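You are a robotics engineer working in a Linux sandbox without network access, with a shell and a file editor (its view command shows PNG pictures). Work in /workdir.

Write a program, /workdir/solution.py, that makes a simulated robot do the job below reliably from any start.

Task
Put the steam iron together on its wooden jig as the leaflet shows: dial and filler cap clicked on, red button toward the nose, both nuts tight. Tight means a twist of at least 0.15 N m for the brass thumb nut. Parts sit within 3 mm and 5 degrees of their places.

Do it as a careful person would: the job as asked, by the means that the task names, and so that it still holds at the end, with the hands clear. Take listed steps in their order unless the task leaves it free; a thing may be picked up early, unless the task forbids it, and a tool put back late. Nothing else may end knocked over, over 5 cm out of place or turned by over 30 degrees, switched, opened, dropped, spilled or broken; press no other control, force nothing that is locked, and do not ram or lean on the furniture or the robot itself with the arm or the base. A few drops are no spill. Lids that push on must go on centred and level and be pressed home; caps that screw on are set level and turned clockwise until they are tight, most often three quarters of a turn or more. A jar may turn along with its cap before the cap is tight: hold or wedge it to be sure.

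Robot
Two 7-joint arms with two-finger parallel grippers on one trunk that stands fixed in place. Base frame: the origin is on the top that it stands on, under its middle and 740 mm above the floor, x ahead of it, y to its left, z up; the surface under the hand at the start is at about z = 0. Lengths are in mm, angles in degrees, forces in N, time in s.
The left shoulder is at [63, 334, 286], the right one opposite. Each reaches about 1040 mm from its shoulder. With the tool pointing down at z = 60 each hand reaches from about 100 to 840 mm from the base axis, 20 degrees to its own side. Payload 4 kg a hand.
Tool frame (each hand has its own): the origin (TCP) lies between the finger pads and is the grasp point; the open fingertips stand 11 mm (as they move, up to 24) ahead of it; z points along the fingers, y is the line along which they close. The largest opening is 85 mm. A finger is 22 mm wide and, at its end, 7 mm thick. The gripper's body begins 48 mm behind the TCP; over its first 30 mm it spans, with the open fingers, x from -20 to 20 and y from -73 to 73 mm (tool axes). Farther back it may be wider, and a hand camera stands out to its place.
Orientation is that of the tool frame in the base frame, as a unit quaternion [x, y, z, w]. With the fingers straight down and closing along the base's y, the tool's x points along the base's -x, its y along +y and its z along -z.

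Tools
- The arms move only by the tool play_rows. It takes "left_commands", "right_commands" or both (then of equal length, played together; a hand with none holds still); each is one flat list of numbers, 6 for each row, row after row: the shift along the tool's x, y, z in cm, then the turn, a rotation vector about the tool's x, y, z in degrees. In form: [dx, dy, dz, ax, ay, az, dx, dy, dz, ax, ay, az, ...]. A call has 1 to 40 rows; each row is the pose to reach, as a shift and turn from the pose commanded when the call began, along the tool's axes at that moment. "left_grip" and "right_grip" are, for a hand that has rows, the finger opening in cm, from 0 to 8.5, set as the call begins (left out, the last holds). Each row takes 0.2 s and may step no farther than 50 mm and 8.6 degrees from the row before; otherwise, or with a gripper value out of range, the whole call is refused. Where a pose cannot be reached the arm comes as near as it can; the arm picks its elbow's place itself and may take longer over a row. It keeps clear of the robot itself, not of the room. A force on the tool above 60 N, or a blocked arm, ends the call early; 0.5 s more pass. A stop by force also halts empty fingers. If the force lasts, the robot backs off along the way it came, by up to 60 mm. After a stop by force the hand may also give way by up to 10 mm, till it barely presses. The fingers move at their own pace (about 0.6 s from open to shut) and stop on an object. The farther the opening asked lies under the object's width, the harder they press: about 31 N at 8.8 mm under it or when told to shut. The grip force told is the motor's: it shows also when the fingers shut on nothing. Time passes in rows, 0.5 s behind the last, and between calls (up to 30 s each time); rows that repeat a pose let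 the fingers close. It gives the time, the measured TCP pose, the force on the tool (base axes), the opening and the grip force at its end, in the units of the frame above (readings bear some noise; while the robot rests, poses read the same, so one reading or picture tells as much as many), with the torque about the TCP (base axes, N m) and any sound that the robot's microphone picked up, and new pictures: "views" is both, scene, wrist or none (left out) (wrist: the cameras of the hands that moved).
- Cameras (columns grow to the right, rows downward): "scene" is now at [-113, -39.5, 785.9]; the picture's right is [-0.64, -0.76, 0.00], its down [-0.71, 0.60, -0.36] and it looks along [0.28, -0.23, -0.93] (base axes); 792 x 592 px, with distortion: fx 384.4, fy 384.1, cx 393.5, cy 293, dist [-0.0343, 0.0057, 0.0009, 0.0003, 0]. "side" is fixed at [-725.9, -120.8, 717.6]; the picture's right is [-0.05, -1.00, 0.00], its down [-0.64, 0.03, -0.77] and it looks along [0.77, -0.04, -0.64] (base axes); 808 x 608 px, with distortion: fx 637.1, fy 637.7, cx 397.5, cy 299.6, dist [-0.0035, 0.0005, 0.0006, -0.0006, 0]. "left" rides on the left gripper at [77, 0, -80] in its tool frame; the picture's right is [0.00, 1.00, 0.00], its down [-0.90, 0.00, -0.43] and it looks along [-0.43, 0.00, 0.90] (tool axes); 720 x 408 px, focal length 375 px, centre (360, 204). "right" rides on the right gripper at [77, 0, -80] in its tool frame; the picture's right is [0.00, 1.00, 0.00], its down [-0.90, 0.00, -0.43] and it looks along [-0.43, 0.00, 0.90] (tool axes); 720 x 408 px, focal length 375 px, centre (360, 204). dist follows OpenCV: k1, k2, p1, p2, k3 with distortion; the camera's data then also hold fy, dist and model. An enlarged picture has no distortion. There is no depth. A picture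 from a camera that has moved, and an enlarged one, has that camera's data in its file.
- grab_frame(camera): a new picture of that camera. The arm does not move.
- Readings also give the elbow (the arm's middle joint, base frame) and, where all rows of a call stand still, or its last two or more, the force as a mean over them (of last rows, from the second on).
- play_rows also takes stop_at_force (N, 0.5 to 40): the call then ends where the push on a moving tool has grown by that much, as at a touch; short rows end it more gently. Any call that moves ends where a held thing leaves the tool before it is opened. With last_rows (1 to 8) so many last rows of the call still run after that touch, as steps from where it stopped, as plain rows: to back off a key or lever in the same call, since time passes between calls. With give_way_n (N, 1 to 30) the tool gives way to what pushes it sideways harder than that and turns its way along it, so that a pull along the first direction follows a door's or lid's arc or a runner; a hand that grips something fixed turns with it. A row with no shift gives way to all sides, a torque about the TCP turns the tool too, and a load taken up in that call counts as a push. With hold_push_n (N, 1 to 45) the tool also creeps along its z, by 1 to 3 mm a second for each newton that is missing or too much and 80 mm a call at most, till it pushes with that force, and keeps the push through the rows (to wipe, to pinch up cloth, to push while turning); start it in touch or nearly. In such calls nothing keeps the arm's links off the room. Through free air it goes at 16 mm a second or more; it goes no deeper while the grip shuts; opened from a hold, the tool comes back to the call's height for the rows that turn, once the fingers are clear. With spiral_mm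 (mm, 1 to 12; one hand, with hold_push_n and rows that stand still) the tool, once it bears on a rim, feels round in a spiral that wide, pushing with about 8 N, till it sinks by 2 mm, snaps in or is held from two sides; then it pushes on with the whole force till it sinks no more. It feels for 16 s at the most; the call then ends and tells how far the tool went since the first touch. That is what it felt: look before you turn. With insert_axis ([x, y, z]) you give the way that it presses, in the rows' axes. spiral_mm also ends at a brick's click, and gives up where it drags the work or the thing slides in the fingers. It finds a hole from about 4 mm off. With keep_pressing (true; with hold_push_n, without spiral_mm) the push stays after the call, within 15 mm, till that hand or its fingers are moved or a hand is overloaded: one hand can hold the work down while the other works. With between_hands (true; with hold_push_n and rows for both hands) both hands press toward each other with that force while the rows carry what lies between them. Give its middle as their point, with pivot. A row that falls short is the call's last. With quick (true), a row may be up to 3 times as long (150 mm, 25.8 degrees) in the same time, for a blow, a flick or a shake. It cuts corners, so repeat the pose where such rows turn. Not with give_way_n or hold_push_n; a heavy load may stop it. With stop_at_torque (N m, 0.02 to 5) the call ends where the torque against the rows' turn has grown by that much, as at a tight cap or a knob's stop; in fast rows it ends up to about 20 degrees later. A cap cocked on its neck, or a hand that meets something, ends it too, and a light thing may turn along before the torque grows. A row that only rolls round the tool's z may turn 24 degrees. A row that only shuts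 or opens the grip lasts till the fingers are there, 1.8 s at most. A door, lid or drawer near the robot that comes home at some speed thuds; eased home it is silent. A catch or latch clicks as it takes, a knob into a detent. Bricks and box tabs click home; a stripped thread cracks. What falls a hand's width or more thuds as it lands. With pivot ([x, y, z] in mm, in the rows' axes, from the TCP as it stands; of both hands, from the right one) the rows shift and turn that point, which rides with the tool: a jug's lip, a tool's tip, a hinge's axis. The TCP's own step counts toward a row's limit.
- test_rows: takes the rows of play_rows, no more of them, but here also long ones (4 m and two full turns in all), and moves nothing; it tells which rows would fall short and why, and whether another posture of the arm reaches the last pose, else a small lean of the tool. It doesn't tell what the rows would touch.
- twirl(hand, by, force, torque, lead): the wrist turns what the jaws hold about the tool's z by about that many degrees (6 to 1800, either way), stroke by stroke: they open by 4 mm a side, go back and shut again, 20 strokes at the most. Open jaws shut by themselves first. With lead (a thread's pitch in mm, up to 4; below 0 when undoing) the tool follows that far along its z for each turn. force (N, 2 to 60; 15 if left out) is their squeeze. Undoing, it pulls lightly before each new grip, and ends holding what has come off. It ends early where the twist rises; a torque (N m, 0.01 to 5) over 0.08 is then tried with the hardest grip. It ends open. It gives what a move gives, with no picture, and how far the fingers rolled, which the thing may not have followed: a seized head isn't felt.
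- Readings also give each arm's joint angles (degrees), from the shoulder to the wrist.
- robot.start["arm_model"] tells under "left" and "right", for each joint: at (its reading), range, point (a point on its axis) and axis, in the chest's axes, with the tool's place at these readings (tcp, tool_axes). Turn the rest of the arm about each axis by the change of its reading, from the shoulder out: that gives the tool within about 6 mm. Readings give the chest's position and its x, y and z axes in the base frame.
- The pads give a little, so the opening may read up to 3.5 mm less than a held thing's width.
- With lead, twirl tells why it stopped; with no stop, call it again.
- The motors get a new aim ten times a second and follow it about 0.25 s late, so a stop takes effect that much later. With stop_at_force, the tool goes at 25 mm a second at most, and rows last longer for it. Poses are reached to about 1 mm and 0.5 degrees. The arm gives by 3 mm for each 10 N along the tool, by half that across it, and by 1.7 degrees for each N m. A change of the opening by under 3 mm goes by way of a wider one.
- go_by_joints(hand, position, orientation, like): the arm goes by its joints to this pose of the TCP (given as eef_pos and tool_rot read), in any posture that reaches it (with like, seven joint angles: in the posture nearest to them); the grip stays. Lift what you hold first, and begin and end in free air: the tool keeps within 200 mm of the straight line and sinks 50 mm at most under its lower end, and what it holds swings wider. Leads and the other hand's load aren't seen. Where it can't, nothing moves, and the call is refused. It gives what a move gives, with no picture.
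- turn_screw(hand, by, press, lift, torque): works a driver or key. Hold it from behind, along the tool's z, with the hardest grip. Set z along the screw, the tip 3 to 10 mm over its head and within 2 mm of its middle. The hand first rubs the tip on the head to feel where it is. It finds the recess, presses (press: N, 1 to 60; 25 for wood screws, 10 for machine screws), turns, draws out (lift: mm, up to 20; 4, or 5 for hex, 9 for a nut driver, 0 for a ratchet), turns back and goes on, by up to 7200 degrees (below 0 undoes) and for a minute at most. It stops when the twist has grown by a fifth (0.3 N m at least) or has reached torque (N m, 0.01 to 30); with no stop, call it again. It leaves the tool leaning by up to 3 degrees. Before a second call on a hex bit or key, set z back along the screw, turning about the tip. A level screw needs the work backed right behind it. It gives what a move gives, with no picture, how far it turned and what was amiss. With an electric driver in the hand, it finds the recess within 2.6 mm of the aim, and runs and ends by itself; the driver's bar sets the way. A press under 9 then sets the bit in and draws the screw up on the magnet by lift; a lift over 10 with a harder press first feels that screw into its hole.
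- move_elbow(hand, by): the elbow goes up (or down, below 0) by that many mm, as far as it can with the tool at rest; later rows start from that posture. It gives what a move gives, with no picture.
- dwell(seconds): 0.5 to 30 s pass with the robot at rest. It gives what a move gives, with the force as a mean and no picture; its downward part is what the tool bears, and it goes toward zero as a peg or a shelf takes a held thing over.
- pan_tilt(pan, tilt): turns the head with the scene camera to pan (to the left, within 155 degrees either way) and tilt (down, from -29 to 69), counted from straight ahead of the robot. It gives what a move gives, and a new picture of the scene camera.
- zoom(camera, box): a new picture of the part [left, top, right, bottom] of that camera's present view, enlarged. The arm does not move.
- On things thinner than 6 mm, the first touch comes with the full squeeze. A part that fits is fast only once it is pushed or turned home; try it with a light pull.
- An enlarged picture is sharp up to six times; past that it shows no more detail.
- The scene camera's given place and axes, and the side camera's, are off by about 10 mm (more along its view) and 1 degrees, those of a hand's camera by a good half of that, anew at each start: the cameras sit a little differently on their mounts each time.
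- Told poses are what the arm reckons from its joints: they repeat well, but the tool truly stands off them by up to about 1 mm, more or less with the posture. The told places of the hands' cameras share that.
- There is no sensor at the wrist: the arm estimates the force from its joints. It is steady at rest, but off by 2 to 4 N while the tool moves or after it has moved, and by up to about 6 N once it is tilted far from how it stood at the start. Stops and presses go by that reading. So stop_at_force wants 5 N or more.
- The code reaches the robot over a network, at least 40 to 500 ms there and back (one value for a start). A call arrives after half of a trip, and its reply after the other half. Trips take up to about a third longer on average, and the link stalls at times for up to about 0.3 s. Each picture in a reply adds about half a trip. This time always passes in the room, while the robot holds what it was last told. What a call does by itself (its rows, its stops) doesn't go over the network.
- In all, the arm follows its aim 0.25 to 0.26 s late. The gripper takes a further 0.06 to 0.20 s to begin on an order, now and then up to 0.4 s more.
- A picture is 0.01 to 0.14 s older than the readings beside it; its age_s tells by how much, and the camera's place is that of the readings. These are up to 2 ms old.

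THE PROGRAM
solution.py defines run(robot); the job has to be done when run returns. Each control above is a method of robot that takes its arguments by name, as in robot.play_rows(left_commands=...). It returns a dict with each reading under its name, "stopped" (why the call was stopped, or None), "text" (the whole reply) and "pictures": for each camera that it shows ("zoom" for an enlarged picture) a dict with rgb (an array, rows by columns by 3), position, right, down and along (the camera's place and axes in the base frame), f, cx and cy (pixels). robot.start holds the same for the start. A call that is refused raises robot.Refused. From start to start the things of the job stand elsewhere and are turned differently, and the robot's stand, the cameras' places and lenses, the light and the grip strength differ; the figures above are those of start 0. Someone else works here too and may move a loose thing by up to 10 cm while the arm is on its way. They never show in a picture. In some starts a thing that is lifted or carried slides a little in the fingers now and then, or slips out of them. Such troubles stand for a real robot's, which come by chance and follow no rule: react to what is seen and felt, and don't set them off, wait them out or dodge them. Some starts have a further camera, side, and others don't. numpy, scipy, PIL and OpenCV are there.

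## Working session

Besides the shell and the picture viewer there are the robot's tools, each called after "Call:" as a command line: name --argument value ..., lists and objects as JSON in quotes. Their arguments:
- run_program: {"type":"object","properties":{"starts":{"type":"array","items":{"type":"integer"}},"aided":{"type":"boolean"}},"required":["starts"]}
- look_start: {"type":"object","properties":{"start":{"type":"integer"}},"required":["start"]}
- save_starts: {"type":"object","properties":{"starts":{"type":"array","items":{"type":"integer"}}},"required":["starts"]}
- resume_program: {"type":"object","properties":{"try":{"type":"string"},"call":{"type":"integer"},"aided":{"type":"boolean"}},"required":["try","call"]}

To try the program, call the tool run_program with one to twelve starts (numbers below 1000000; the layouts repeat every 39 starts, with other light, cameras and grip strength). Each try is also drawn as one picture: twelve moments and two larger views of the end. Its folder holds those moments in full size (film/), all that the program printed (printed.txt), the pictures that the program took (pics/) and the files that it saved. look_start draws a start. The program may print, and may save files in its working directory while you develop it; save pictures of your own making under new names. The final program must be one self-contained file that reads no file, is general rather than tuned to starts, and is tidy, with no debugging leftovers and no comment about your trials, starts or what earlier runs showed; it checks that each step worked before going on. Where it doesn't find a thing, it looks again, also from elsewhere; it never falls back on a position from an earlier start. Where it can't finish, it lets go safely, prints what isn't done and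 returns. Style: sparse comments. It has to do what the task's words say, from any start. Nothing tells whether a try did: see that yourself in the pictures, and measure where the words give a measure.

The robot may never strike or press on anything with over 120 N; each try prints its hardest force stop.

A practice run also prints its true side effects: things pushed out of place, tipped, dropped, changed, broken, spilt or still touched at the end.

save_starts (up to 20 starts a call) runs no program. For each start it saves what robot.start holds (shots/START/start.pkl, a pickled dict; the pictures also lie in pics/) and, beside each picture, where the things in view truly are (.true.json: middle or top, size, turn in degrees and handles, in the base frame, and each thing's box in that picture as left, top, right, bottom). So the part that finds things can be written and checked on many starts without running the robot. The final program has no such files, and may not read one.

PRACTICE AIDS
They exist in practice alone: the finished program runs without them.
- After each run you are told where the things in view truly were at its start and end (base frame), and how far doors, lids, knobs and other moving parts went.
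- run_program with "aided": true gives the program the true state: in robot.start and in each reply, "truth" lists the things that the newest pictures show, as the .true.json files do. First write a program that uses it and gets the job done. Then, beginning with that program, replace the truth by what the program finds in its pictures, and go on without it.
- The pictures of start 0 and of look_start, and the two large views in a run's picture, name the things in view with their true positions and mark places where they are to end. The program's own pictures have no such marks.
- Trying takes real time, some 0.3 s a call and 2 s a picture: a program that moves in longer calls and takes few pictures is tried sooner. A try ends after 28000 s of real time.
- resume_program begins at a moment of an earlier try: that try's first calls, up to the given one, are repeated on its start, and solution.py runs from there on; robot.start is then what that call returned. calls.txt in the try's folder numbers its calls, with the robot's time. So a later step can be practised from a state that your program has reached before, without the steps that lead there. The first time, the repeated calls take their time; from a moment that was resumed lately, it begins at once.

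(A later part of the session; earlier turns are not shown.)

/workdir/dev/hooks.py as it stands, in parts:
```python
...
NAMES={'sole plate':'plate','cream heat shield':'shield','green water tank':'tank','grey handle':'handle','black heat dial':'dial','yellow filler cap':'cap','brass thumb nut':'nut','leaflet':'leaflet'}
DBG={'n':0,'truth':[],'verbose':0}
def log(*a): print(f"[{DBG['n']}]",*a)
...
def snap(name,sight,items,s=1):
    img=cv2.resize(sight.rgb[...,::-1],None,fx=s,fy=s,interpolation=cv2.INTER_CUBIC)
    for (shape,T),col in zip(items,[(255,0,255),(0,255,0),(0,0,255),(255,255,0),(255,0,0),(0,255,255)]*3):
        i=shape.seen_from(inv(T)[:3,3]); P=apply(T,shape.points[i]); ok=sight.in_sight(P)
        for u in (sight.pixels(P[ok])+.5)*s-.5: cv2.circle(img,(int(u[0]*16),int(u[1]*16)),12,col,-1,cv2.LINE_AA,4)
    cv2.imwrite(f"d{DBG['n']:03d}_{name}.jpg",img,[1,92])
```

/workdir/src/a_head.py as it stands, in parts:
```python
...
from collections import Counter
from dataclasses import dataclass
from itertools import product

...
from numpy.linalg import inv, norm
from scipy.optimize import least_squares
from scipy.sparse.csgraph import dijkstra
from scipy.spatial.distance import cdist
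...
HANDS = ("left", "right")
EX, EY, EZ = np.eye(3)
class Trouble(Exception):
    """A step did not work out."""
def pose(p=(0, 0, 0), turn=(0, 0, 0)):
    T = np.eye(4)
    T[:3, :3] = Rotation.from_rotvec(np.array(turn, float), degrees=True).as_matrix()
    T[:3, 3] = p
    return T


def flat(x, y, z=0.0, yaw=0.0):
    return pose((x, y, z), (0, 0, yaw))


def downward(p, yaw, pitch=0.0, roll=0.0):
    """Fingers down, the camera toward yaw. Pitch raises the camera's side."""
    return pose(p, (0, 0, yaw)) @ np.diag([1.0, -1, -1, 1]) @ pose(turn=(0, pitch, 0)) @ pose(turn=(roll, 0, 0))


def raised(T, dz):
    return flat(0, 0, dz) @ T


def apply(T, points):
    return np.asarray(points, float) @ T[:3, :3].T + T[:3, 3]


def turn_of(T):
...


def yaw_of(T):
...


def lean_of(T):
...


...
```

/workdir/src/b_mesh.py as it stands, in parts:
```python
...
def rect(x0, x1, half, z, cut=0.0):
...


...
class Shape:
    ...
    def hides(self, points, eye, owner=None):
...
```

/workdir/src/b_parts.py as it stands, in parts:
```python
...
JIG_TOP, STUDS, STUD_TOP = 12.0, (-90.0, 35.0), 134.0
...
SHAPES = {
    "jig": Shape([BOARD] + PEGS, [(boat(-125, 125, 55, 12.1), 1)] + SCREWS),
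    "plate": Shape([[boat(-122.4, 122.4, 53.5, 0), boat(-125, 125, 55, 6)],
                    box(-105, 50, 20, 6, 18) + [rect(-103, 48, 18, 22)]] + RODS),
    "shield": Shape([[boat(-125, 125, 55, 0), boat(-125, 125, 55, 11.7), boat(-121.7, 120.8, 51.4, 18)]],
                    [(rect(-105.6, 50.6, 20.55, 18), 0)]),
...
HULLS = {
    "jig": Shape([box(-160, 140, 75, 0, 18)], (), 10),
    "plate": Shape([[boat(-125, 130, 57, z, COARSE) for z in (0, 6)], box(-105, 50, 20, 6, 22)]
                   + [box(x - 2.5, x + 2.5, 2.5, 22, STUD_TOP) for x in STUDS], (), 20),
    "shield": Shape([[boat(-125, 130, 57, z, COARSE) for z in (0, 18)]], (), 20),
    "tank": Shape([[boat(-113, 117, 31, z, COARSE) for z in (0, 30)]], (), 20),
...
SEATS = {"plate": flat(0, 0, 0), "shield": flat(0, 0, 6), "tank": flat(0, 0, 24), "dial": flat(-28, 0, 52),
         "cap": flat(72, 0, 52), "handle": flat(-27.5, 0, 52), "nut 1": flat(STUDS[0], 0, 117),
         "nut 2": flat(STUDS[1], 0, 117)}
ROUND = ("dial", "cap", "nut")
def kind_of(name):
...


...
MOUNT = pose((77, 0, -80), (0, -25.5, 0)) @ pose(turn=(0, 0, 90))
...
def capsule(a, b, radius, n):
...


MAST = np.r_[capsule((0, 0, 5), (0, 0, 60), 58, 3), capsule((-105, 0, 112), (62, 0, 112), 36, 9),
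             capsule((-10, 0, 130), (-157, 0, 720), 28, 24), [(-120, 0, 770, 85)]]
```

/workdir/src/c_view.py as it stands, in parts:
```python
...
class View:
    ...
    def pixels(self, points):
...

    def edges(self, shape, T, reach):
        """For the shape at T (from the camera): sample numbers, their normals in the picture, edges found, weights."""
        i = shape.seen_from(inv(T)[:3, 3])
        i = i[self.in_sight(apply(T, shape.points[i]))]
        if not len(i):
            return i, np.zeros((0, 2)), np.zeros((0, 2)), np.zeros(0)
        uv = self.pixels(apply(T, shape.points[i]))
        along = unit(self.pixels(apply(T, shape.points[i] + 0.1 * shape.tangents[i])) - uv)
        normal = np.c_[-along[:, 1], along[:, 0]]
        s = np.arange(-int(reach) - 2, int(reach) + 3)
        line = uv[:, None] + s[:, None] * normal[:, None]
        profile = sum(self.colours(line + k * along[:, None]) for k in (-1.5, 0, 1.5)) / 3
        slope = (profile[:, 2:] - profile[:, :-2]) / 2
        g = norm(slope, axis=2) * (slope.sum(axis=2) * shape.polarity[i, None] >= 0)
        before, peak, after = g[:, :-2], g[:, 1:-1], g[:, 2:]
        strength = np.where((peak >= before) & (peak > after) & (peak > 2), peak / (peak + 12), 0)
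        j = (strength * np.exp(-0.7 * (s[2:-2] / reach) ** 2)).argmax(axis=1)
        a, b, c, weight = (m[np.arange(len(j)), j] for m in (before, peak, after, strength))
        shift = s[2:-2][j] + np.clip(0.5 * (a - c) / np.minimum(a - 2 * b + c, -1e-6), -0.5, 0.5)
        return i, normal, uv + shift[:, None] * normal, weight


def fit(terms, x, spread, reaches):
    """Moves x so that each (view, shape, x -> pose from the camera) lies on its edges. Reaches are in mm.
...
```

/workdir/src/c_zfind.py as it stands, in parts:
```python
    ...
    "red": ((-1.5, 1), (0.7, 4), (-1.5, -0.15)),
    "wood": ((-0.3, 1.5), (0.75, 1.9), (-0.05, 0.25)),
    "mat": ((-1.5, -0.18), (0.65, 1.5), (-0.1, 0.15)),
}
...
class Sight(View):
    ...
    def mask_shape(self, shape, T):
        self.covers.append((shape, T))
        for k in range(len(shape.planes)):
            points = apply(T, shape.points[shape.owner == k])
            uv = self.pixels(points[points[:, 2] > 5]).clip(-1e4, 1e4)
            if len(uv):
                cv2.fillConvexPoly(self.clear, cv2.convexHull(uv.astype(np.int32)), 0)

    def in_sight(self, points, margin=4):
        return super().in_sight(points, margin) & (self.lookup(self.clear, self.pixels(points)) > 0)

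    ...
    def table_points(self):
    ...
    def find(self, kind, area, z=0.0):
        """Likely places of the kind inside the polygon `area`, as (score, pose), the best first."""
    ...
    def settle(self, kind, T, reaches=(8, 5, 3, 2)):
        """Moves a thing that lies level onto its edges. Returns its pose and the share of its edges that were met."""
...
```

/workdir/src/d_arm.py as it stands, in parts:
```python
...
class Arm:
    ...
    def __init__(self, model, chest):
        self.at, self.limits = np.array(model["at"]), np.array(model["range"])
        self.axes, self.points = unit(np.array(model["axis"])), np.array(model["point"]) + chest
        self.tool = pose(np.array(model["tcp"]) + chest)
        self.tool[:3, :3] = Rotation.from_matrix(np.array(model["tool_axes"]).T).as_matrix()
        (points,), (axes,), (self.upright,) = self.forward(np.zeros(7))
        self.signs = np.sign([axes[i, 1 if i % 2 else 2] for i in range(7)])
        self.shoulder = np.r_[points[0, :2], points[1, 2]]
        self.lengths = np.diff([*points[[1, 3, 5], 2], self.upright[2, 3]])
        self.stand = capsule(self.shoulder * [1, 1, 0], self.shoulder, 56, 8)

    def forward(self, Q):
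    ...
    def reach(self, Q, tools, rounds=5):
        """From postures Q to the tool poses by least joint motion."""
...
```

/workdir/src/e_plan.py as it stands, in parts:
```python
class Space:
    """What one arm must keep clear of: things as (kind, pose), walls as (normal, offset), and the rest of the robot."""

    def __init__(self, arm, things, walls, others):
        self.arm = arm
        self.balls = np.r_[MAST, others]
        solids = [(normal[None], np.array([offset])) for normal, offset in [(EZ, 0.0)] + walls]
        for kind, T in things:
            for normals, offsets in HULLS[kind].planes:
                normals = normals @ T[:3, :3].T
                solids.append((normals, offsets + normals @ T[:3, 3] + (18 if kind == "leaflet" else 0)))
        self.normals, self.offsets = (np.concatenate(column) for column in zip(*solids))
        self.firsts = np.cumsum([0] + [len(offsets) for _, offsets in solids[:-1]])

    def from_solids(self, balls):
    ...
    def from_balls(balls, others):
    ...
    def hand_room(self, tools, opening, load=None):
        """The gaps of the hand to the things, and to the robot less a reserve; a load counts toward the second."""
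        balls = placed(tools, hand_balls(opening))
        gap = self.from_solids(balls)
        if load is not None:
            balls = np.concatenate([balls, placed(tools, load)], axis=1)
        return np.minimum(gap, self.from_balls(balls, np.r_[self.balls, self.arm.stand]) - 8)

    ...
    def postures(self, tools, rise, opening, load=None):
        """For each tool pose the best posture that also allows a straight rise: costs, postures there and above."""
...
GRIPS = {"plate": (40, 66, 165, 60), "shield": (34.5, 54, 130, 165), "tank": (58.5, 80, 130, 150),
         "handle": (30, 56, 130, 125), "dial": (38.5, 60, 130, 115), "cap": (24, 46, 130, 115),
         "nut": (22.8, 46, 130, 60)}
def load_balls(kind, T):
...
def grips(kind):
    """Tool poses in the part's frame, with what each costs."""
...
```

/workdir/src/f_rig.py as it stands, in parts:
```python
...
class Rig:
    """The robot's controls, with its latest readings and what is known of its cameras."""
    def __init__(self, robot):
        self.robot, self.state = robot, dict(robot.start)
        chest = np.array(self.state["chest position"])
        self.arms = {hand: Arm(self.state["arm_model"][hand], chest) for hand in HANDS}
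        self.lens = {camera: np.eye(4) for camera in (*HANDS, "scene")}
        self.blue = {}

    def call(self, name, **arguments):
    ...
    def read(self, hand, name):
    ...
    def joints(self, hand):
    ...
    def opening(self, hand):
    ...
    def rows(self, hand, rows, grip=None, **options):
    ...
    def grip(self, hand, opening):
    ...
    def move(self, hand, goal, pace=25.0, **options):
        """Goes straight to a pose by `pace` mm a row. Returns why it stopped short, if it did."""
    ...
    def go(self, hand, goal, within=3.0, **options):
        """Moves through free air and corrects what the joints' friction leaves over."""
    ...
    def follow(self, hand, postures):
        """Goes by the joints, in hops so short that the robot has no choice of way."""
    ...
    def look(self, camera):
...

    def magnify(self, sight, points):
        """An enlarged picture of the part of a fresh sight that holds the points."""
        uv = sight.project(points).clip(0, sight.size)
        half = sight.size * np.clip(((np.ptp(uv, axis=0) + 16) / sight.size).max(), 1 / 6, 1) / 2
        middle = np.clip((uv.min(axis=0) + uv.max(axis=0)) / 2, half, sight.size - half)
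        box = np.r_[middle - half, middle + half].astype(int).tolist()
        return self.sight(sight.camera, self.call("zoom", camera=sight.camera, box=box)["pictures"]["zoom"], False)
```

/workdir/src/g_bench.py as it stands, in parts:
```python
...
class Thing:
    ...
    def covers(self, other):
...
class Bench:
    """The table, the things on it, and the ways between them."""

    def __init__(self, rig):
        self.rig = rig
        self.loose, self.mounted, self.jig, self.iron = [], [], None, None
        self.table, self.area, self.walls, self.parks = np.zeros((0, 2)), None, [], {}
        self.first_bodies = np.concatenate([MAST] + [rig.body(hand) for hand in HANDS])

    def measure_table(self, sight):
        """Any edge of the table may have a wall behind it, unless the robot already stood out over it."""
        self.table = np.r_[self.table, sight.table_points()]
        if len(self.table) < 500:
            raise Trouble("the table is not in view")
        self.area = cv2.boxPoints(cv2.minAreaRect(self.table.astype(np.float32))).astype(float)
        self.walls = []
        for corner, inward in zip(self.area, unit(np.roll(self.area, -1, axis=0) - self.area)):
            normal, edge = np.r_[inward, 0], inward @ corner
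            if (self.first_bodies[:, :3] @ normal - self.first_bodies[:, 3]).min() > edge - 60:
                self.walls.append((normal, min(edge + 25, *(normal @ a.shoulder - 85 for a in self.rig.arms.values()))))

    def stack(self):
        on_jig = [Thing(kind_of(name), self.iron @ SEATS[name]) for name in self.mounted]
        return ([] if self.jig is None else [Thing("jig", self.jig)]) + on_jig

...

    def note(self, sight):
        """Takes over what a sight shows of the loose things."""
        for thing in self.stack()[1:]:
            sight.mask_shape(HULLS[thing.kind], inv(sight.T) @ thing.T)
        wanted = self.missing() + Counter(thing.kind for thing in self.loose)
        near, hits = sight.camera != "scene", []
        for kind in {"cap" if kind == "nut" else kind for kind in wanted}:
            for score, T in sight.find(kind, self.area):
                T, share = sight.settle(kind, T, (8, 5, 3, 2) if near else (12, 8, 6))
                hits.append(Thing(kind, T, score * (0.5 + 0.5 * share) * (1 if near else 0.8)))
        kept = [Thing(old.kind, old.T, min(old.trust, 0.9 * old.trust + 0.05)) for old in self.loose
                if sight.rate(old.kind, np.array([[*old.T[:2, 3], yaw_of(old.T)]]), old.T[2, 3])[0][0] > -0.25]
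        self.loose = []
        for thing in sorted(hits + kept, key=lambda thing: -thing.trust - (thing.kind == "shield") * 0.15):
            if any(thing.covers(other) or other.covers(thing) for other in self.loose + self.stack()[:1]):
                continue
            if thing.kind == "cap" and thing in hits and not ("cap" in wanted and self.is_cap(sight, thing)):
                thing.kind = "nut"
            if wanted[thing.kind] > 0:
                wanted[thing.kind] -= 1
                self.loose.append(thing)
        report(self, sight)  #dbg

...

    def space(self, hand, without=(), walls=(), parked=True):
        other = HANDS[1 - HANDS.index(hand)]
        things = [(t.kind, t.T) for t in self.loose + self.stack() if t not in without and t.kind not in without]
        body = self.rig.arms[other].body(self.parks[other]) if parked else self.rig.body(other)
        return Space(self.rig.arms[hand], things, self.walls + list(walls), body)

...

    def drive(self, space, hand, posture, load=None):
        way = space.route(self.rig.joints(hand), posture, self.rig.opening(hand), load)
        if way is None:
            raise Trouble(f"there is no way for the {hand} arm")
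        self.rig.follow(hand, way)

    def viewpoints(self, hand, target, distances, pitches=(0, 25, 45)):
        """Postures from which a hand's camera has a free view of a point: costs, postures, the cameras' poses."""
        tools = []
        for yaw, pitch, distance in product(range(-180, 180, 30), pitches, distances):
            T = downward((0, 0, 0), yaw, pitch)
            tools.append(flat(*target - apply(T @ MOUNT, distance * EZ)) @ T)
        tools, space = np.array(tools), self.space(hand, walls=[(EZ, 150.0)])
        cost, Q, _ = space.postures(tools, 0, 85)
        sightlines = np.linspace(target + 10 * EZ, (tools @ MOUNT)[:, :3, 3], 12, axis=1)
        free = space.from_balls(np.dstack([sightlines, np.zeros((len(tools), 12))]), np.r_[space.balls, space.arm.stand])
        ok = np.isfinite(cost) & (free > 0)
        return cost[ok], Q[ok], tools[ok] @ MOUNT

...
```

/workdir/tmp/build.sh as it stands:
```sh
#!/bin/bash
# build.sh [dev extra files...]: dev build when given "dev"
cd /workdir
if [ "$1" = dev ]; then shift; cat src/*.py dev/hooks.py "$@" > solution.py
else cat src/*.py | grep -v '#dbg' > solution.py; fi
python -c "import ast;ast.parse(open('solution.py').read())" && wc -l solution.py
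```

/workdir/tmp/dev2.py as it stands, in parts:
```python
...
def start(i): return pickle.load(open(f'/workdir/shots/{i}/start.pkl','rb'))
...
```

View /workdir/tmp/m1.png

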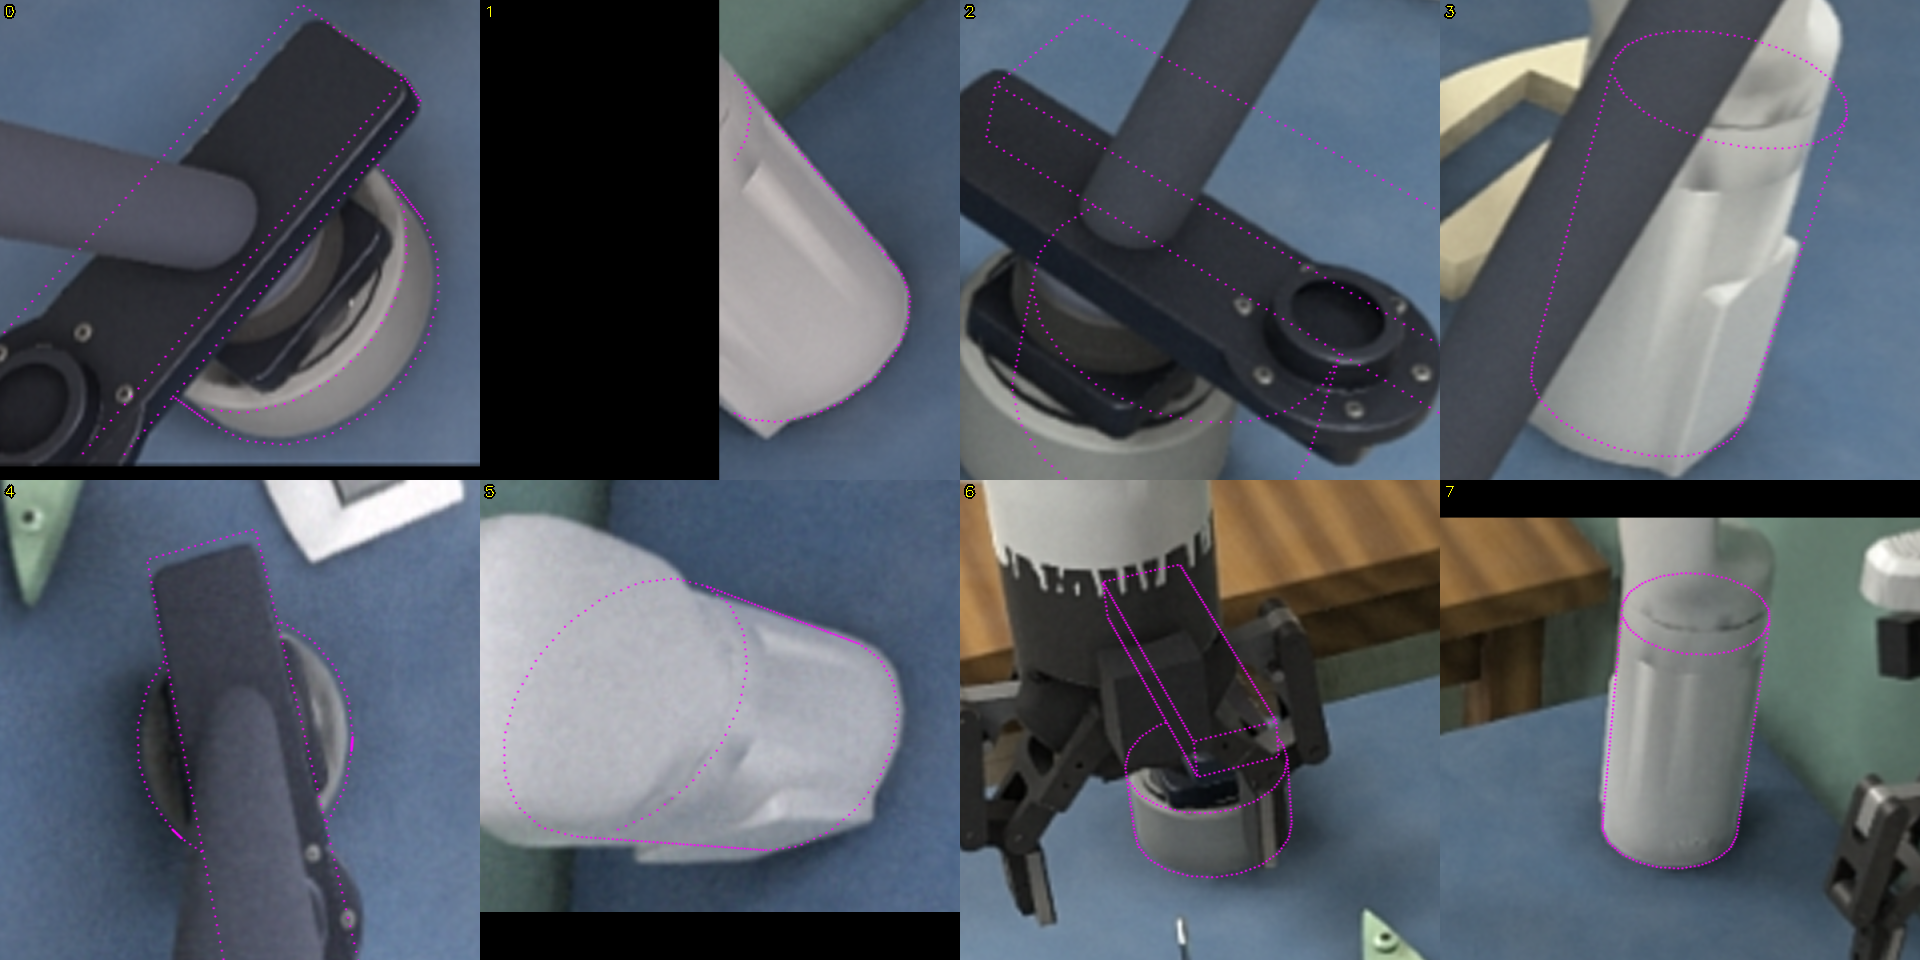

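```bash
cd /workdir && python - <<'E'
def sub(f,a,b,n=1):
    s=open(f).read(); assert a in s,(f,a); open(f,'w').write(s.replace(a,b) if n==0 else s.replace(a,b,n))
def cut(f,a,b,new):
    s=open(f).read(); i=s.index(a); j=s.index(b,i) if b else len(s); open(f,'w').write(s[:i]+new+s[j:])
open('/workdir/tmp/ed.py','w').write('''def sub(f,a,b,n=1):
    f='/workdir/'+f; s=open(f).read(); assert a in s,(f,a); open(f,'w').write(s.replace(a,b) if n==0 else s.replace(a,b,n))
def cut(f,a,b,new):
    f='/workdir/'+f; s=open(f).read(); i=s.index(a); j=s.index(b,i) if b else len(s); open(f,'w').write(s[:i]+new+s[j:])
''')
cut('src/b_parts.py','MAST =',None,'''MAST = np.r_[capsule((0, 0, 5), (0, 0, 45), 52, 3), capsule((-105, 11, 105), (54, 11, 105), 16, 11),
             capsule((-105, -11, 105), (54, -11, 105), 16, 11), [(-85, 0, 110, 40)],
             capsule((-5, 0, 130), (-157, 0, 720), 26, 24), [(-120, 0, 770, 85)]]
''')
sub('src/d_arm.py','''self.stand = capsule(self.shoulder * [1, 1, 0], self.shoulder, 56, 8)''','''foot = self.shoulder * [1, 1, 0]
        self.stand = np.r_[capsule(foot, self.shoulder, 48, 12), [(*self.shoulder, 62)],
                           capsule(foot + [-18, 0, 10], foot + [-18, 0, 70], 46, 3)]''')
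sub('src/c_zfind.py','"wood": ((-0.3, 1.5), (0.75, 1.9), (-0.05, 0.25))','"wood": ((-0.25, 1.5), (0.45, 1.9), (-0.02, 0.25))')
sub('src/c_zfind.py','"mat": ((-1.5, -0.18), (0.65, 1.5)','"mat": ((-1.5, -0.06), (0.5, 1.5)')
sub('src/c_zfind.py','''    def in_sight(self, points, margin=4):
        return super().in_sight(points, margin) &''','''    def in_sight(self, points, own=None):
        return super().in_sight(points, own) &''')
sub('src/c_zfind.py','''        self.covers.append((shape, T))
''','')
cut('src/c_view.py','    def in_sight(','    def edges(','''    def in_sight(self, points, own=None):
        uv = self.pixels(points)
        ok = (points[:, 2] > 20) & ((uv > 4) & (uv < self.size - 4)).all(axis=1)
        for shape, T in self.covers:
            if shape is not own:
                i, back = np.flatnonzero(ok), inv(T)
                ok[i[shape.hides(apply(back, points[i]), back[:3, 3])]] = False
        return ok

''')
sub('src/c_view.py','self.in_sight(apply(T, shape.points[i]))]','self.in_sight(apply(T, shape.points[i]), shape)]')
sub('src/a_head.py','from scipy.optimize import least_squares\n','')
sub('src/a_head.py','''def flat(''','''def nudge(x):
    return pose(x[:3], x[3:6])


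def flat(''')
cut('src/e_plan.py','    def __init__(self, arm, things','        self.normals, self.offsets','''    def __init__(self, arm, things, walls, others, floor=0.0, doubt=0.0):
        self.arm, self.balls, self.floor = arm, np.r_[MAST, others], floor
        solids = [(normal[None], np.array([offset])) for normal, offset in [(EZ, 0.0)] + walls]
        for kind, T in things:
            for normals, offsets in HULLS[kind].planes:
                normals = normals @ T[:3, :3].T
                solids.append((normals, offsets + normals @ T[:3, 3] + (doubt if kind == "leaflet" else 0)))
''')
sub('src/e_plan.py','gap = self.from_solids(balls)\n','gap = np.minimum(self.from_solids(balls), (balls[..., 2] - balls[..., 3]).min(axis=1) - self.floor)\n')
f='src/g_bench.py'
cut(f,'    def __init__(self, rig):','    def measure_table','''    def __init__(self, rig):
        self.rig = rig
        self.loose, self.jig, self.mounted = [], None, {}
        self.table, self.area, self.walls, self.parks = np.zeros((0, 2)), None, [], {}
        self.first_bodies = np.concatenate([MAST] + [rig.body(hand) for hand in HANDS])
        self.floor, self.doubt = 280.0, 60.0

''')
sub(f,'''on_jig = [Thing(kind_of(name), self.iron @ SEATS[name]) for name in self.mounted]''','''on_jig = [Thing(kind_of(name), self.jig @ T) for name, T in self.mounted.items()]''')
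cut(f,'    def space(','    def drive(','''    def space(self, hand, without=(), parked=True):
        other = HANDS[1 - HANDS.index(hand)]
        things = [(t.kind, t.T) for t in self.loose + self.stack() if t not in without and t.kind not in without]
        body = self.rig.arms[other].body(self.parks[other]) if parked else self.rig.body(other)
        return Space(self.rig.arms[hand], things, self.walls, body, self.floor, self.doubt)

    def choose_parks(self):
        """Each arm rests folded over its own stand, pointing away from the table's middle as far as walls allow."""
        for hand, arm in self.rig.arms.items():
            Q = np.array([(turn, lean, 0, 85 - lean, 0, 95, 90) for turn in range(-165, 166, 15) for lean in (-25, -10)])
            room = Space(arm, [], self.walls, MAST).room(Q, 85)
            away = norm(arm.forward(Q)[2][:, :2, 3] - self.area.mean(axis=0) / 2, axis=1)
            self.parks[hand] = Q[(away - 30 * np.maximum(0, 15 - room) - 0.3 * np.abs(Q[:, 0])).argmax()].astype(float)

    def park(self, hand):
        if norm(self.rig.body(hand)[:, :3] - self.rig.arms[hand].body(self.parks[hand])[:, :3], axis=1).max() > 45:
            self.drive(self.space(hand, parked=False), hand, self.parks[hand])

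    def travel(self, hand, posture, load=None):
        self.park(HANDS[1 - HANDS.index(hand)])
        self.drive(self.space(hand), hand, posture, load)

''')
cut(f,'    def viewpoints(',None,'''    def viewpoints(self, hand, target, distances, pitches=(0, 25, 45), aside=(0,)):
        """Postures from which a hand's camera has a free view of a point: costs, postures, the cameras' poses."""
        tools = []
        for yaw, pitch, distance, side in product(range(-180, 180, 30), pitches, distances, aside):
            T = downward((0, 0, 0), yaw, pitch)
            tools.append(flat(*target - apply(T @ MOUNT, (side, 0, distance))) @ T)
        tools, space = np.array(tools), self.space(hand)
        cost, Q, _ = space.postures(tools, 0, self.rig.opening(hand))
        sightlines = np.linspace(target + 10 * EZ, (tools @ MOUNT)[:, :3, 3], 12, axis=1)
        free = space.from_balls(np.dstack([sightlines, np.zeros((len(tools), 12))]), np.r_[space.balls, space.arm.stand])
        ok = np.isfinite(cost) & (free > 0)
        return cost[ok] + np.abs(Q[ok] - self.rig.joints(hand)).max(axis=1) / 60, Q[ok], tools[ok] @ MOUNT

    def look_from(self, hand, posture):
        self.travel(hand, posture)
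        self.rig.call("dwell", seconds=0.5)
        return self.rig.look(hand)

    def glance(self, x, y):
        pan, tilt = np.degrees([np.arctan2(y, x + 100), np.arctan2(790, np.hypot(x + 100, y))])
        reply = self.rig.call("pan_tilt", pan=float(np.clip(pan, -150, 150)), tilt=float(min(tilt + 5, 68)))
        return self.rig.sight("scene", reply["pictures"]["scene"])

    def scan(self):
        """Looks the table over with the head, one half after the other."""
        sides = np.diff(self.area[:3], axis=0)
        for share in (-0.22, 0.22):
            yield self.glance(*self.area.mean(axis=0) + share * max(sides, key=norm))

    def survey(self):
        """Parks the arms, sets the cameras right by the jig, and finds the things."""
        rig = self.rig
        self.measure_table(rig.sight("scene", rig.state["pictures"]["scene"]))
        for sight in self.scan():
            self.measure_table(sight)
        self.choose_parks()
        for hand, arm in rig.arms.items():
            tool = arm.forward(rig.joints(hand))[2]
            rig.follow(hand, arm.reach(rig.joints(hand)[None], raised(tool, max(360 - tool[0, 2, 3], 10)))[0])
        for hand in sorted(HANDS, key=lambda hand: abs(rig.joints(hand)[0] - self.parks[hand][0])):
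            self.park(hand)
        for sight in chain(self.scan(), (self.glance(x, y) for x, y in product((500, 0), (0, 500, -500)))):
            self.measure_table(sight)
            self.note(sight, ("jig", "leaflet"))
            if len(self.loose) == 2:
                break
        else:
            raise Trouble("the jig or the leaflet was not found")
        self.floor = 150.0
        if not [hand for hand in HANDS if self.calibrate_hand(hand)]:
            raise Trouble("no hand's camera got a good view of the jig")
        for hand in HANDS:
            self.park(hand)
        if self.calibrate_head():
            self.table, self.doubt = np.zeros((0, 2)), 10.0
            self.loose = [Thing(thing.kind, thing.T, 0.1) for thing in self.loose]
        for sight in self.scan():
            self.table = np.r_[self.table, sight.table_points()]
            self.note(sight)
        self.measure_table(self.glance(*self.area.mean(axis=0)))
        self.choose_parks()

    def spot_jig(self, sight):
        hits = [(score, *sight.settle("jig", T, (10, 6, 4, 3))) for score, T in sight.find("jig", self.area)]
        return max(hits, key=lambda hit: hit[0] * hit[2])[1] if hits else None

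    def calibrate_hand(self, hand):
        """Finds how a hand's camera truly sits, and the jig's place, from several views of the empty jig."""
        jig = next(thing.T for thing in self.stack() + self.loose if thing.kind == "jig")
        cost, Q, cameras = self.viewpoints(hand, apply(jig, (-10, 0, JIG_TOP)), (280, 350), (0, 25), (-80, 80))
        sights, places, novelty = [], [], np.full(len(cost), 1.6)
        aims = (inv(cameras) @ jig)[:, 0, 3]
        for attempt in range(min(8, len(cost))):
            k = (cost / 8 + np.abs(Q - self.rig.joints(hand)).max(axis=1) / 200 - novelty
                 + (aims * (-1) ** attempt > 0)).argmin()
            novelty = np.minimum(novelty, norm(cameras[:, :3, :3] - cameras[k, :3, :3], axis=(1, 2)))
            cost[k] = np.inf
            with suppress(Trouble):
                sight = self.look_from(hand, Q[k])
                place = self.spot_jig(sight)
                if place is not None:
                    sights.append(sight)
                    places.append(place)
            if len(sights) == 5:
                break
        if len(sights) < 3:
            return False
        jig = min(places, key=lambda T: sum(norm(T - other) + 100 * norm((T - other)[:3, :3]) for other in places))
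        x, share, _, error = fit(
            [(s, SHAPES["jig"], lambda x, s=s: inv(s.told @ nudge(x)) @ jig @ flat(x[6], x[7], 0, x[8])) for s in sights],
            np.zeros(9), [8, 8, 8, 1.5, 1.5, 1.5, 30, 30, 5], (25, 18, 12, 8, 5, 3, 2, 1.5))
        log("calibrated", hand, len(sights), x[:6], (jig @ flat(x[6], x[7], 0, x[8]))[:2, 3], round(yaw_of(jig) + x[8], 2), round(share, 2), error)  #dbg
        if share < 0.7:
            return False
        self.rig.lens[hand], self.jig = nudge(x), jig @ flat(x[6], x[7], 0, x[8])
        self.rig.calibrated.add(hand)
        self.loose = [thing for thing in self.loose if thing.kind != "jig"]
        return True

    def calibrate_head(self):
        sight = self.rig.magnify(self.glance(*self.jig[:2, 3]), apply(self.jig, rect(-240, 220, 150, 0)))
        place = self.spot_jig(sight)
        if place is None:
            return False
        first = inv(sight.T) @ self.jig @ inv(place) @ sight.T
        x, share, _, _ = fit([(sight, SHAPES["jig"], lambda x: inv(sight.T @ first @ nudge(x)) @ self.jig)],
                             np.zeros(6), [20, 20, 20, 1, 1, 1], (10, 7, 5, 3, 2, 2))
        log("head", (first @ nudge(x))[:3, 3], turn_of(first @ nudge(x)), round(share, 2))  #dbg
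        if share > 0.7:
            self.rig.lens["scene"] = first @ nudge(x)
        return share > 0.7

    def seat(self, name):
        """Where a part belongs, going by the part that it sits on."""
        under = {"plate": None, "dial": "tank", "cap": "tank"}.get(name, "plate")
        return self.jig @ (flat(0, 0, JIG_TOP) if under is None else self.mounted[under] @ inv(SEATS[under])) @ SEATS[name]

    def inspect(self, sights, newest=None):
        """Fits the jig and all that is on it to sights. Returns the share of the newest part's edges that were met."""
        names, jig, poses = list(self.mounted), self.jig, dict(self.mounted)
        spread = [2, 2, 1, 0.12, 0.12, 0.5]
        for name in names:
            spread += [2, 2, 3, 2, 2, 2] if name == newest else [0.3, 0.3, 0.1, 0.02, 0.02, 0.2]
        terms = []
        for sight in sights:
            back = inv(sight.T) @ jig
            sight.covers = [(SHAPES[kind_of(name)], back @ poses[name]) for name in names]
            terms.append((sight, SHAPES["jig"], lambda x, back=back: back @ nudge(x)))
            terms += [(sight, SHAPES[kind_of(name)],
                       lambda x, back=back, k=k: back @ nudge(x) @ poses[names[k]] @ nudge(x[6 * k + 6:]))
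                      for k, name in enumerate(names)]
        x, share, count, _ = fit(terms, np.zeros(len(spread)), spread, (4, 2.5, 1.5, 1, 0.8))
        log("  inspect", round(share, 2), count, x[:6], *[f"{n[:2]}{x[6 * k + 6:6 * k + 12][[0, 1, 2, 3, 4, 5] if n == newest else [0, 1, 5]]}" for k, n in enumerate(names)])  #dbg
        [snap(f"insp{j}", s, [(sh, f(x)) for ss, sh, f in terms if ss is s], 2) for j, s in enumerate(sights)]  #dbg
        if share < 0.5:
            raise Trouble("the iron does not look as it should")
        self.jig = flat(*(jig @ nudge(x))[:3, 3], yaw_of(jig) + x[5])
        self.mounted = {name: poses[name] @ nudge(x[6 * k + 6:]) for k, name in enumerate(names)}
''')
sub(f,'''    def note(self, sight):
        """Takes over what a sight shows of the loose things."""''','''    def note(self, sight, kinds=None):
        """Takes over what a sight shows of the loose things."""''')
sub(f,'for kind in wanted}:','for kind in kinds or wanted}:')
sub('src/a_head.py','from itertools import product','from itertools import chain, product')
sub('src/a_head.py','from dataclasses','from contextlib import suppress\nfrom dataclasses')
sub('src/f_rig.py','self.blue = {}','self.blue, self.calibrated = {}, set()')
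sub('src/f_rig.py','''    def magnify(''','''    def magnify(''')
E
cat > dev/exp2.py <<'E'

class X:
    def __init__(s,robot):
        s.rig=Rig(robot); s.b=Bench(s.rig)
    def truth(s,kind,T):
        c=[t for t in DBG['truth'] if NAMES.get(t['name'])==kind]
        if c:
            t=min(c,key=lambda t:norm(T[:2,3]-t['centre'][:2])); log('   TRUE',kind,t['centre'],t['yaw'],t['tilt'],t.get('foot_top_z'),'est',T[:3,3],round(yaw_of(T),2),round(lean_of(T),2))
    def measure(s,zoom=False):
        rig=s.rig; sight=rig.look(s.hand); S=[sight]; k=s.kind
        if zoom: S.append(rig.magnify(sight,apply(sight.T@s.seen,np.r_[HULLS[k].points*1.2,HULLS[k].points*1.2-[0,0,30]])))
        st=s.seen
        x,sh,n,se=fit([(v,SHAPES[k],lambda x:st@nudge(x)) for v in S],np.zeros(6),[3,3,3,2,2,.01 if k in ROUND else 2],(4,2.5,1.5,1,.7))
        s.seen=st@nudge(x); H=MOUNT@rig.lens[s.hand]@s.seen
        log('  held',round(sh,2),n,x,'se',se,'lean',round(lean_of(sight.T@s.seen),2)); s.truth(k,sight.T@s.seen)
        snap('held',S[-1],[(SHAPES[k],s.seen)],2)
        for v in S: v.mask_shape(SHAPES[k],s.seen@np.diag([1.02,1.04,1.02,1]))
        return S
    def H(s): return MOUNT@s.rig.lens[s.hand]@s.seen
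    def pick(s,name):
        rig,b=s.rig,s.b; k=kind_of(name); w,op,r1,r2=GRIPS[k]; gc,G=grips(k); gc[np.arange(len(gc))%6>0]+=10
        for it in range(4):
            best=(np.inf,)
            for t in [t for t in b.loose if t.kind==k]:
                for h in HANDS:
                    c1,lo,hi=b.space(h,[t]).postures(t.T@G,r1,op)
                    c2,_,_=b.space(h,['shield','tank','handle']+([] if k in ROUND else ['plate'])).postures(raised(b.seat(name)@G,10),r2,w+10)
                    if k in ROUND: c2=np.tile(c2.reshape(-1,6).min(0),len(G)//6)
                    c=c1+c2+gc+np.abs(hi-rig.joints(h)).max(1)/100; j=c.argmin()
                    if c[j]<best[0]: best=(c[j],h,t,G[j],hi[j])
            c,h,t,g,hi=best; log('plan',name,h,round(c,1),hi)
            if it and norm((inv(rig.tool(h))@raised(t.T@g,r1))[:3,3])<25 and norm(turn_of(inv(rig.tool(h))@t.T@g))<12: break
            rig.grip(h,op); b.travel(h,hi); rig.go(h,raised(t.T@g,r1)); b.note(rig.look(h))
        s.hand,s.kind=h,k
        T=t.T
        rig.go(h,raised(T@g,45 if k!='plate' else 115),1.5)
        v=rig.look(h); T2,sh=v.settle(k,T,(4,3,2,1.2)); log('  close look',(inv(T)@T2)[:3,3],round(sh,2)); T=T2; s.truth(k,T)
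        rig.go(h,raised(T@g,28 if k!='plate' else 108),.8)
        DBG['verbose']=1
        st=rig.move(h,T@g,4,stop_at_force=7)
        log('  at grasp',(inv(T@g)@rig.tool(h))[:3,3])
        if not st: rig.go(h,T@g,.6)
        rig.grip(h,0); rig.call('dwell',seconds=.5,)
        f0=rig.read(h,'force'); s.seen=inv(rig.tool(h)@MOUNT@rig.lens[h])@T; b.loose.remove(t)
        s.measure(k in ROUND)
        rig.move(h,raised(rig.tool(h),30),8); rig.call('dwell',seconds=.5); log('  weight',rig.read(h,'force'),rig.read(h,'ft_torque'))
        s.measure(k in ROUND)
        DBG['verbose']=0
        rig.go(h,raised(T@g,r1))
    def over(s,name):
        rig,b,h,k=s.rig,s.b,s.hand,s.kind; w,op,r1,r2=GRIPS[k]; H=s.H(); load=load_balls(k,H)
        yaws=np.arange(-180,180,15) if k in ROUND else [0]
        tools=np.array([raised(b.seat(name)@flat(0,0,0,y)@inv(H),10) for y in yaws])
        c,lo,hi=b.space(h,['shield','tank','handle']+([] if k in ROUND else ['plate'])).postures(tools,r2,w+10)
        j=(c+np.abs(hi-rig.joints(h)).max(1)/100).argmin(); s.yaw=yaws[j]; log('over',c[j],hi[j])
        b.travel(h,hi[j],load)
    def align(s,name,height,n=2):
        rig,b,h,k=s.rig,s.b,s.hand,s.kind
        rig.go(h,raised(b.seat(name)@flat(0,0,0,s.yaw)@inv(s.H()),height+2),1.5,pace=12)
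        for it in range(n):
            S=s.measure(k in ROUND); b.inspect(S)
            goal=raised(b.seat(name)@flat(0,0,0,s.yaw),height); now=S[0].T@s.seen
            E=inv(goal)@now; log('  off',E[:3,3],turn_of(E))
            s.tool_seat=raised(goal@inv(now)@rig.tool(h),-height)
            rig.go(h,raised(s.tool_seat,height),.35)
    def left(s): return (inv(s.tool_seat)@s.rig.tool(s.hand))[:3,3]
    def down(s,to,pace,force=7):
        st=s.rig.move(s.hand,raised(s.tool_seat,to),pace,stop_at_force=force); log('  down',to,s.left(),st); return st
    def release(s,name,op):
        rig,b,h=s.rig,s.b,s.hand
        rig.grip(h,op); DBG['verbose']=0
        rig.go(h,raised(rig.tool(h),GRIPS[s.kind][3] if s.kind!='plate' else 165),pace=15)
        b.mounted[name]=inv(b.jig)@b.seat(name); b.inspect([rig.look(h)],name); s.truth(s.kind,b.jig@b.mounted[name])
        pickle.dump((DBG['n'],rig.lens,rig.blue,b.jig,b.mounted,[(t.kind,t.T,t.trust) for t in b.loose],b.area,b.walls,b.parks),open(f'state_{name[:3]}{name[-1]}.pkl','wb'))
def run(robot):
    s=X(robot); rig,b=s.rig,s.b
    b.survey(); b.floor=0; log('parks',b.parks,[(n[:2],round(o)) for n,o in b.walls],rig.state['clock'])
    for t in b.loose:
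        c=[u for u in robot.start['truth'] if NAMES.get(u['name'])==t.kind]
        if c: log(t.kind,round(min(norm(t.T[:2,3]-u['centre'][:2]) for u in c)))
    s.pick('plate'); s.over('plate'); s.align('plate',14); DBG['verbose']=1; s.down(-2,1.5); s.release('plate',60)
    s.pick('shield'); s.over('shield'); s.align('shield',138,1); s.down(28,5); s.align('shield',26,1); DBG['verbose']=1; s.down(9.5,1.5); s.release('shield',46)
    s.pick('tank'); s.over('tank'); s.align('tank',117); DBG['verbose']=1
    if not s.down(103,1): s.down(8,4,10); s.down(-2,1.5)
    s.release('tank',75)
    for name,hv in (('dial',17),('cap',15)):
        s.pick(name); s.over(name); s.align(name,hv); DBG['verbose']=1
        s.down(-2,1); 
        for F in (15,30,45):
            r=rig.rows(s.hand,np.zeros((8,6)),hold_push_n=F); log('  push',F,s.left())
            if 'click' in r['text']: break
        s.measure(True); s.release(name,GRIPS[name][1])
    s.pick('handle'); s.over('handle'); s.align('handle',89); DBG['verbose']=1
    if not s.down(75,1): s.down(8,4,10); s.down(-2,1.5)
    s.release('handle',52)
    name='nut 1'
    s.pick(name); s.over(name); s.align(name,24); DBG['verbose']=1; s.down(8,1)
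    s.measure(True)
    for i in range(6):
        r=rig.call('twirl',hand=s.hand,by=720 if i else 360,force=15,torque=.25,lead=.8); log('  twirl',s.left(),r['text'][:10],rig.read(s.hand,'ft_torque'))
        if r['stopped']: break
    s.release(name,46)
E
tmp/build.sh dev dev/exp2.py
```

```text
1210 solution.py
```

Call:
run_program --starts '[28]' --aided true

```text
start 28: the program crashed; ended at 21 s after 7 calls; force stops 0; side effects: none; picture: runs/007_start28/film.png
truly, at the start (base frame, mm): sole plate middle [189.0, 173.0, 67.0], turned 163.0 degrees; cream heat shield middle [210.0, -635.0, 9.0], turned -91.0 degrees; green water tank middle [448.0, 123.0, 19.0], turned 110.0 degrees; grey handle middle [479.0, -583.0, 33.0], turned -177.0 degrees; black heat dial middle [471.0, -490.0, 8.0], turned 55.0 degrees; yellow filler cap middle [473.0, -239.0, 8.0], turned 4.0 degrees; brass thumb nut middle [451.0, -358.0, 7.0], turned 75.0 degrees; brass thumb nut middle [517.0, -341.0, 7.0], turned -46.0 degrees; leaflet middle [663.0, -252.0, 133.0], turned -86.0 degrees
truly, at the end (base frame, mm): sole plate middle [189.0, 173.0, 67.0], turned 163.0 degrees; cream heat shield middle [210.0, -635.0, 9.0], turned -91.0 degrees; green water tank middle [448.0, 123.0, 19.0], turned 110.0 degrees; grey handle middle [479.0, -583.0, 33.0], turned -177.0 degrees; black heat dial middle [471.0, -490.0, 8.0], turned 55.0 degrees; yellow filler cap middle [473.0, -239.0, 8.0], turned 4.0 degrees; brass thumb nut middle [451.0, -358.0, 7.0], turned 75.0 degrees; brass thumb nut middle [517.0, -341.0, 7.0], turned -46.0 degrees; leaflet middle [663.0, -252.0, 133.0], turned -86.0 degrees
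[6]   posture off right [13.03 -0.27 12.97  0.17  0.17  0.23 -0.47]
Traceback (most recent call last):
  File "solution.py", line 1185, in run
    b.survey(); b.floor=0; log('parks',b.parks,[(n[:2],round(o)) for n,o in b.walls],rig.state['clock'])
    ~~~~~~~~^^
  File "solution.py", line 986, in survey
    self.park(hand)
    ~~~~~~~~~^^^^^^
  File "solution.py", line 934, in park
    self.drive(self.space(hand, parked=False), hand, self.parks[hand])
    ~~~~~~~~~~^^^^^^^^^^^^^^^^^^^^^^^^^^^^^^^^^^^^^^^^^^^^^^^^^^^^^^^^
  File "solution.py", line 943, in drive
    raise Trouble(f"there is no way for the {hand} arm")
<run_path>.Trouble: there is no way for the left arm
```

```bash
cd /workdir && cat > tmp/t8.py <<'E'
exec(open('/workdir/tmp/dev2.py').read())
class Fake:
    class Refused(Exception): pass
    def __init__(s,i): s.start=start(i)
def mk(i):
    rig=Rig(Fake(i)); b=Bench(rig)
    def follow(h,P):
        rig.state[h+'_joint angles']=list(P[-1]); rig.n+=len(P)
    rig.follow=follow; rig.n=0
    b.measure_table(rig.sight('scene',rig.state['pictures']['scene'])); b.choose_parks()
    return rig,b
if __name__=='__main__':
  for i in range(39):
    rig,b=mk(i); t0=time.time()
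    for hand, arm in rig.arms.items():
        tool = arm.forward(rig.joints(hand))[2]
        rig.follow(hand, arm.reach(rig.joints(hand)[None], raised(tool, max(360 - tool[0, 2, 3], 10)))[0])
    o=''
    for hand in sorted(HANDS, key=lambda hand: abs(rig.joints(hand)[0] - b.parks[hand][0])):
        try: b.park(hand)
        except Trouble as e: o+=f' FAIL {hand} {rig.joints(hand)} {b.space(hand,parked=False).room(np.array([rig.joints(hand),b.parks[hand]]),85)}'
    print(i,len(b.walls),[int(b.parks[h][k]) for h in HANDS for k in (0,1)],rig.n,o,round(time.time()-t0,1),end=' | ' if not o else '\n')
E
python tmp/t8.py
```

```text
0 4 [-45, -25, -75, -10] 4  FAIL left [ 37.7   47.57   0.88  23.93  -0.64 108.51 142.64] [62.89 18.19] 0.1
1 3 [165, -10, 165, -10] 2  FAIL left [ -0.64   8.95 -23.11  87.75   3.45  83.91 157.39] [51.04 43.95] FAIL right [-11.89  17.41 -48.43  82.12  12.9   86.34 143.74] [-7.21 11.38] 1.1
2 3 [-15, -25, -105, -10] 4  0.0 | 3 3 [-120, -10, 0, -10] 4  0.1 | 4 3 [-150, -10, -105, -10] 5  0.3 | 5 2 [165, -10, -120, -10] 3  FAIL left [ 14.38  22.23 -26.84  71.46   9.82  88.55 140.38] [39.03 24.5 ] 0.6
6 3 [165, -10, -120, -10] 3  FAIL left [ 19.61  22.74 -20.64  69.69   7.89  88.94 140.97] [68.95 57.98] 0.9
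7 3 [0, -10, -105, -10] 4  0.0 | 8 3 [-105, -10, -105, -10] 6  0.1 | 9 3 [-165, -10, -105, -10] 3  FAIL left [-13.    28.59 -51.81  69.52  22.24  91.69 145.5 ] [66.38 17.67] 0.4
10 3 [-120, -10, 165, -10] 3  FAIL right [ 48.67  23.31  -0.5   67.21   0.16  89.38 130.84] [49.89 24.79] 0.4
11 3 [165, -10, 165, -10] 2  FAIL left [  6.53  20.33 -33.24  75.25  10.95  87.49 141.35] [49.5  38.74] FAIL right [-20.3   18.74 -59.02  83.57  16.06  86.53 141.71] [-27.11  11.87] 0.9
12 4 [0, -10, 0, -10] 4  0.0 | 13 3 [0, -10, -120, -10] 4  0.0 | 14 3 [165, -10, -120, -10] 3  FAIL left [ 44.88  21.33  -3.53  70.26   1.27  88.4  131.86] [53.55 30.32] 0.4
15 3 [165, -10, 165, -10] 2  FAIL right [  6.53  20.47 -33.43  75.14  11.09  87.69 141.46] [22.2  13.65] FAIL left [ -3.87  20.01 -25.37  74.28   8.42  87.45 159.54] [ 8.79 12.8 ] 0.8
16 3 [165, -10, -105, -10] 3  FAIL left [ 13.85  33.48 -27.06  53.95  14.61  95.41 144.46] [34.31 18.3 ] 0.5
17 3 [-120, -10, 0, -10] 4  0.1 | 18 3 [-15, -25, -105, -10] 4  0.0 | 19 3 [0, -10, -105, -10] 4  0.0 | 20 3 [0, -10, -105, -10] 4  0.0 | 21 2 [165, -10, -120, -10] 3  FAIL left [ -0.15  13.4  -29.55  83.28   6.56  85.06 150.73] [24.64 17.35] 0.5
22 3 [-15, -10, -105, -10] 4  0.0 | 23 3 [165, -10, 165, -10] 2  FAIL right [ -1.36  18.47 -39.14  78.82  11.59  86.76 142.92] [14.79 11.12] FAIL left [ -6.65  20.54 -29.65  74.29   9.99  87.76 158.25] [ 8.49 17.56] 0.8
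24 3 [0, -10, -105, -10] 4  0.0 | 25 3 [-120, -10, 0, -10] 4  0.1 | 26 3 [165, -10, 0, -25] 3  FAIL left [ -5.01  20.09 -26.94  74.41   8.96  87.61 159.23] [33.7  36.84] 0.8
27 3 [-135, -10, -105, -10] 5  0.1 | 28 3 [165, -10, -120, -10] 3  FAIL left [ 27.15  40.37 -16.67  39.51  10.94 101.12 142.13] [39.17 14.98] 0.4
29 3 [-165, -10, -105, -10] 3  FAIL left [ 33.36  40.81  -1.21  37.25   0.81 102.04 145.82] [68.94 39.94] 0.5
30 3 [165, -10, 165, -10] 2  FAIL left [ -1.28  17.04 -36.71  80.05  10.07  86.11 145.05] [16.89 12.84] FAIL right [-26.02  23.37 -55.43  77.51  19.    88.8  152.6 ] [-52.52  11.71] 0.7
31 3 [165, -10, 165, -10] 2  FAIL left [ -2.77  11.1  -28.95  85.81   5.41  84.42 153.74] [32.52 28.69] FAIL right [ -8.14  17.26 -44.46  81.37  12.06  86.29 144.2 ] [-0.2  10.68] 1.0
32 3 [165, -10, -120, -10] 3  FAIL left [ 14.56  22.16 -26.47  71.49   9.65  88.53 140.43] [29.37 15.38] 0.4
33 3 [165, -10, 0, -25] 3  FAIL left [ -6.98  14.88 -19.66  80.33   4.97  85.62 167.51] [12.9  16.61] 0.5
34 3 [165, -10, -105, -10] 3  FAIL left [ 25.85  39.57 -18.04  41.27  11.54 100.36 142.23] [41.6  18.53] 0.4
35 4 [0, -10, 0, -10] 4  0.0 | 36 4 [0, -10, 0, -10] 4  0.0 | 37 3 [-105, -10, -15, -10] 4  0.0 | 38 3 [-45, -10, -105, -10] 4  0.0 | 
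```

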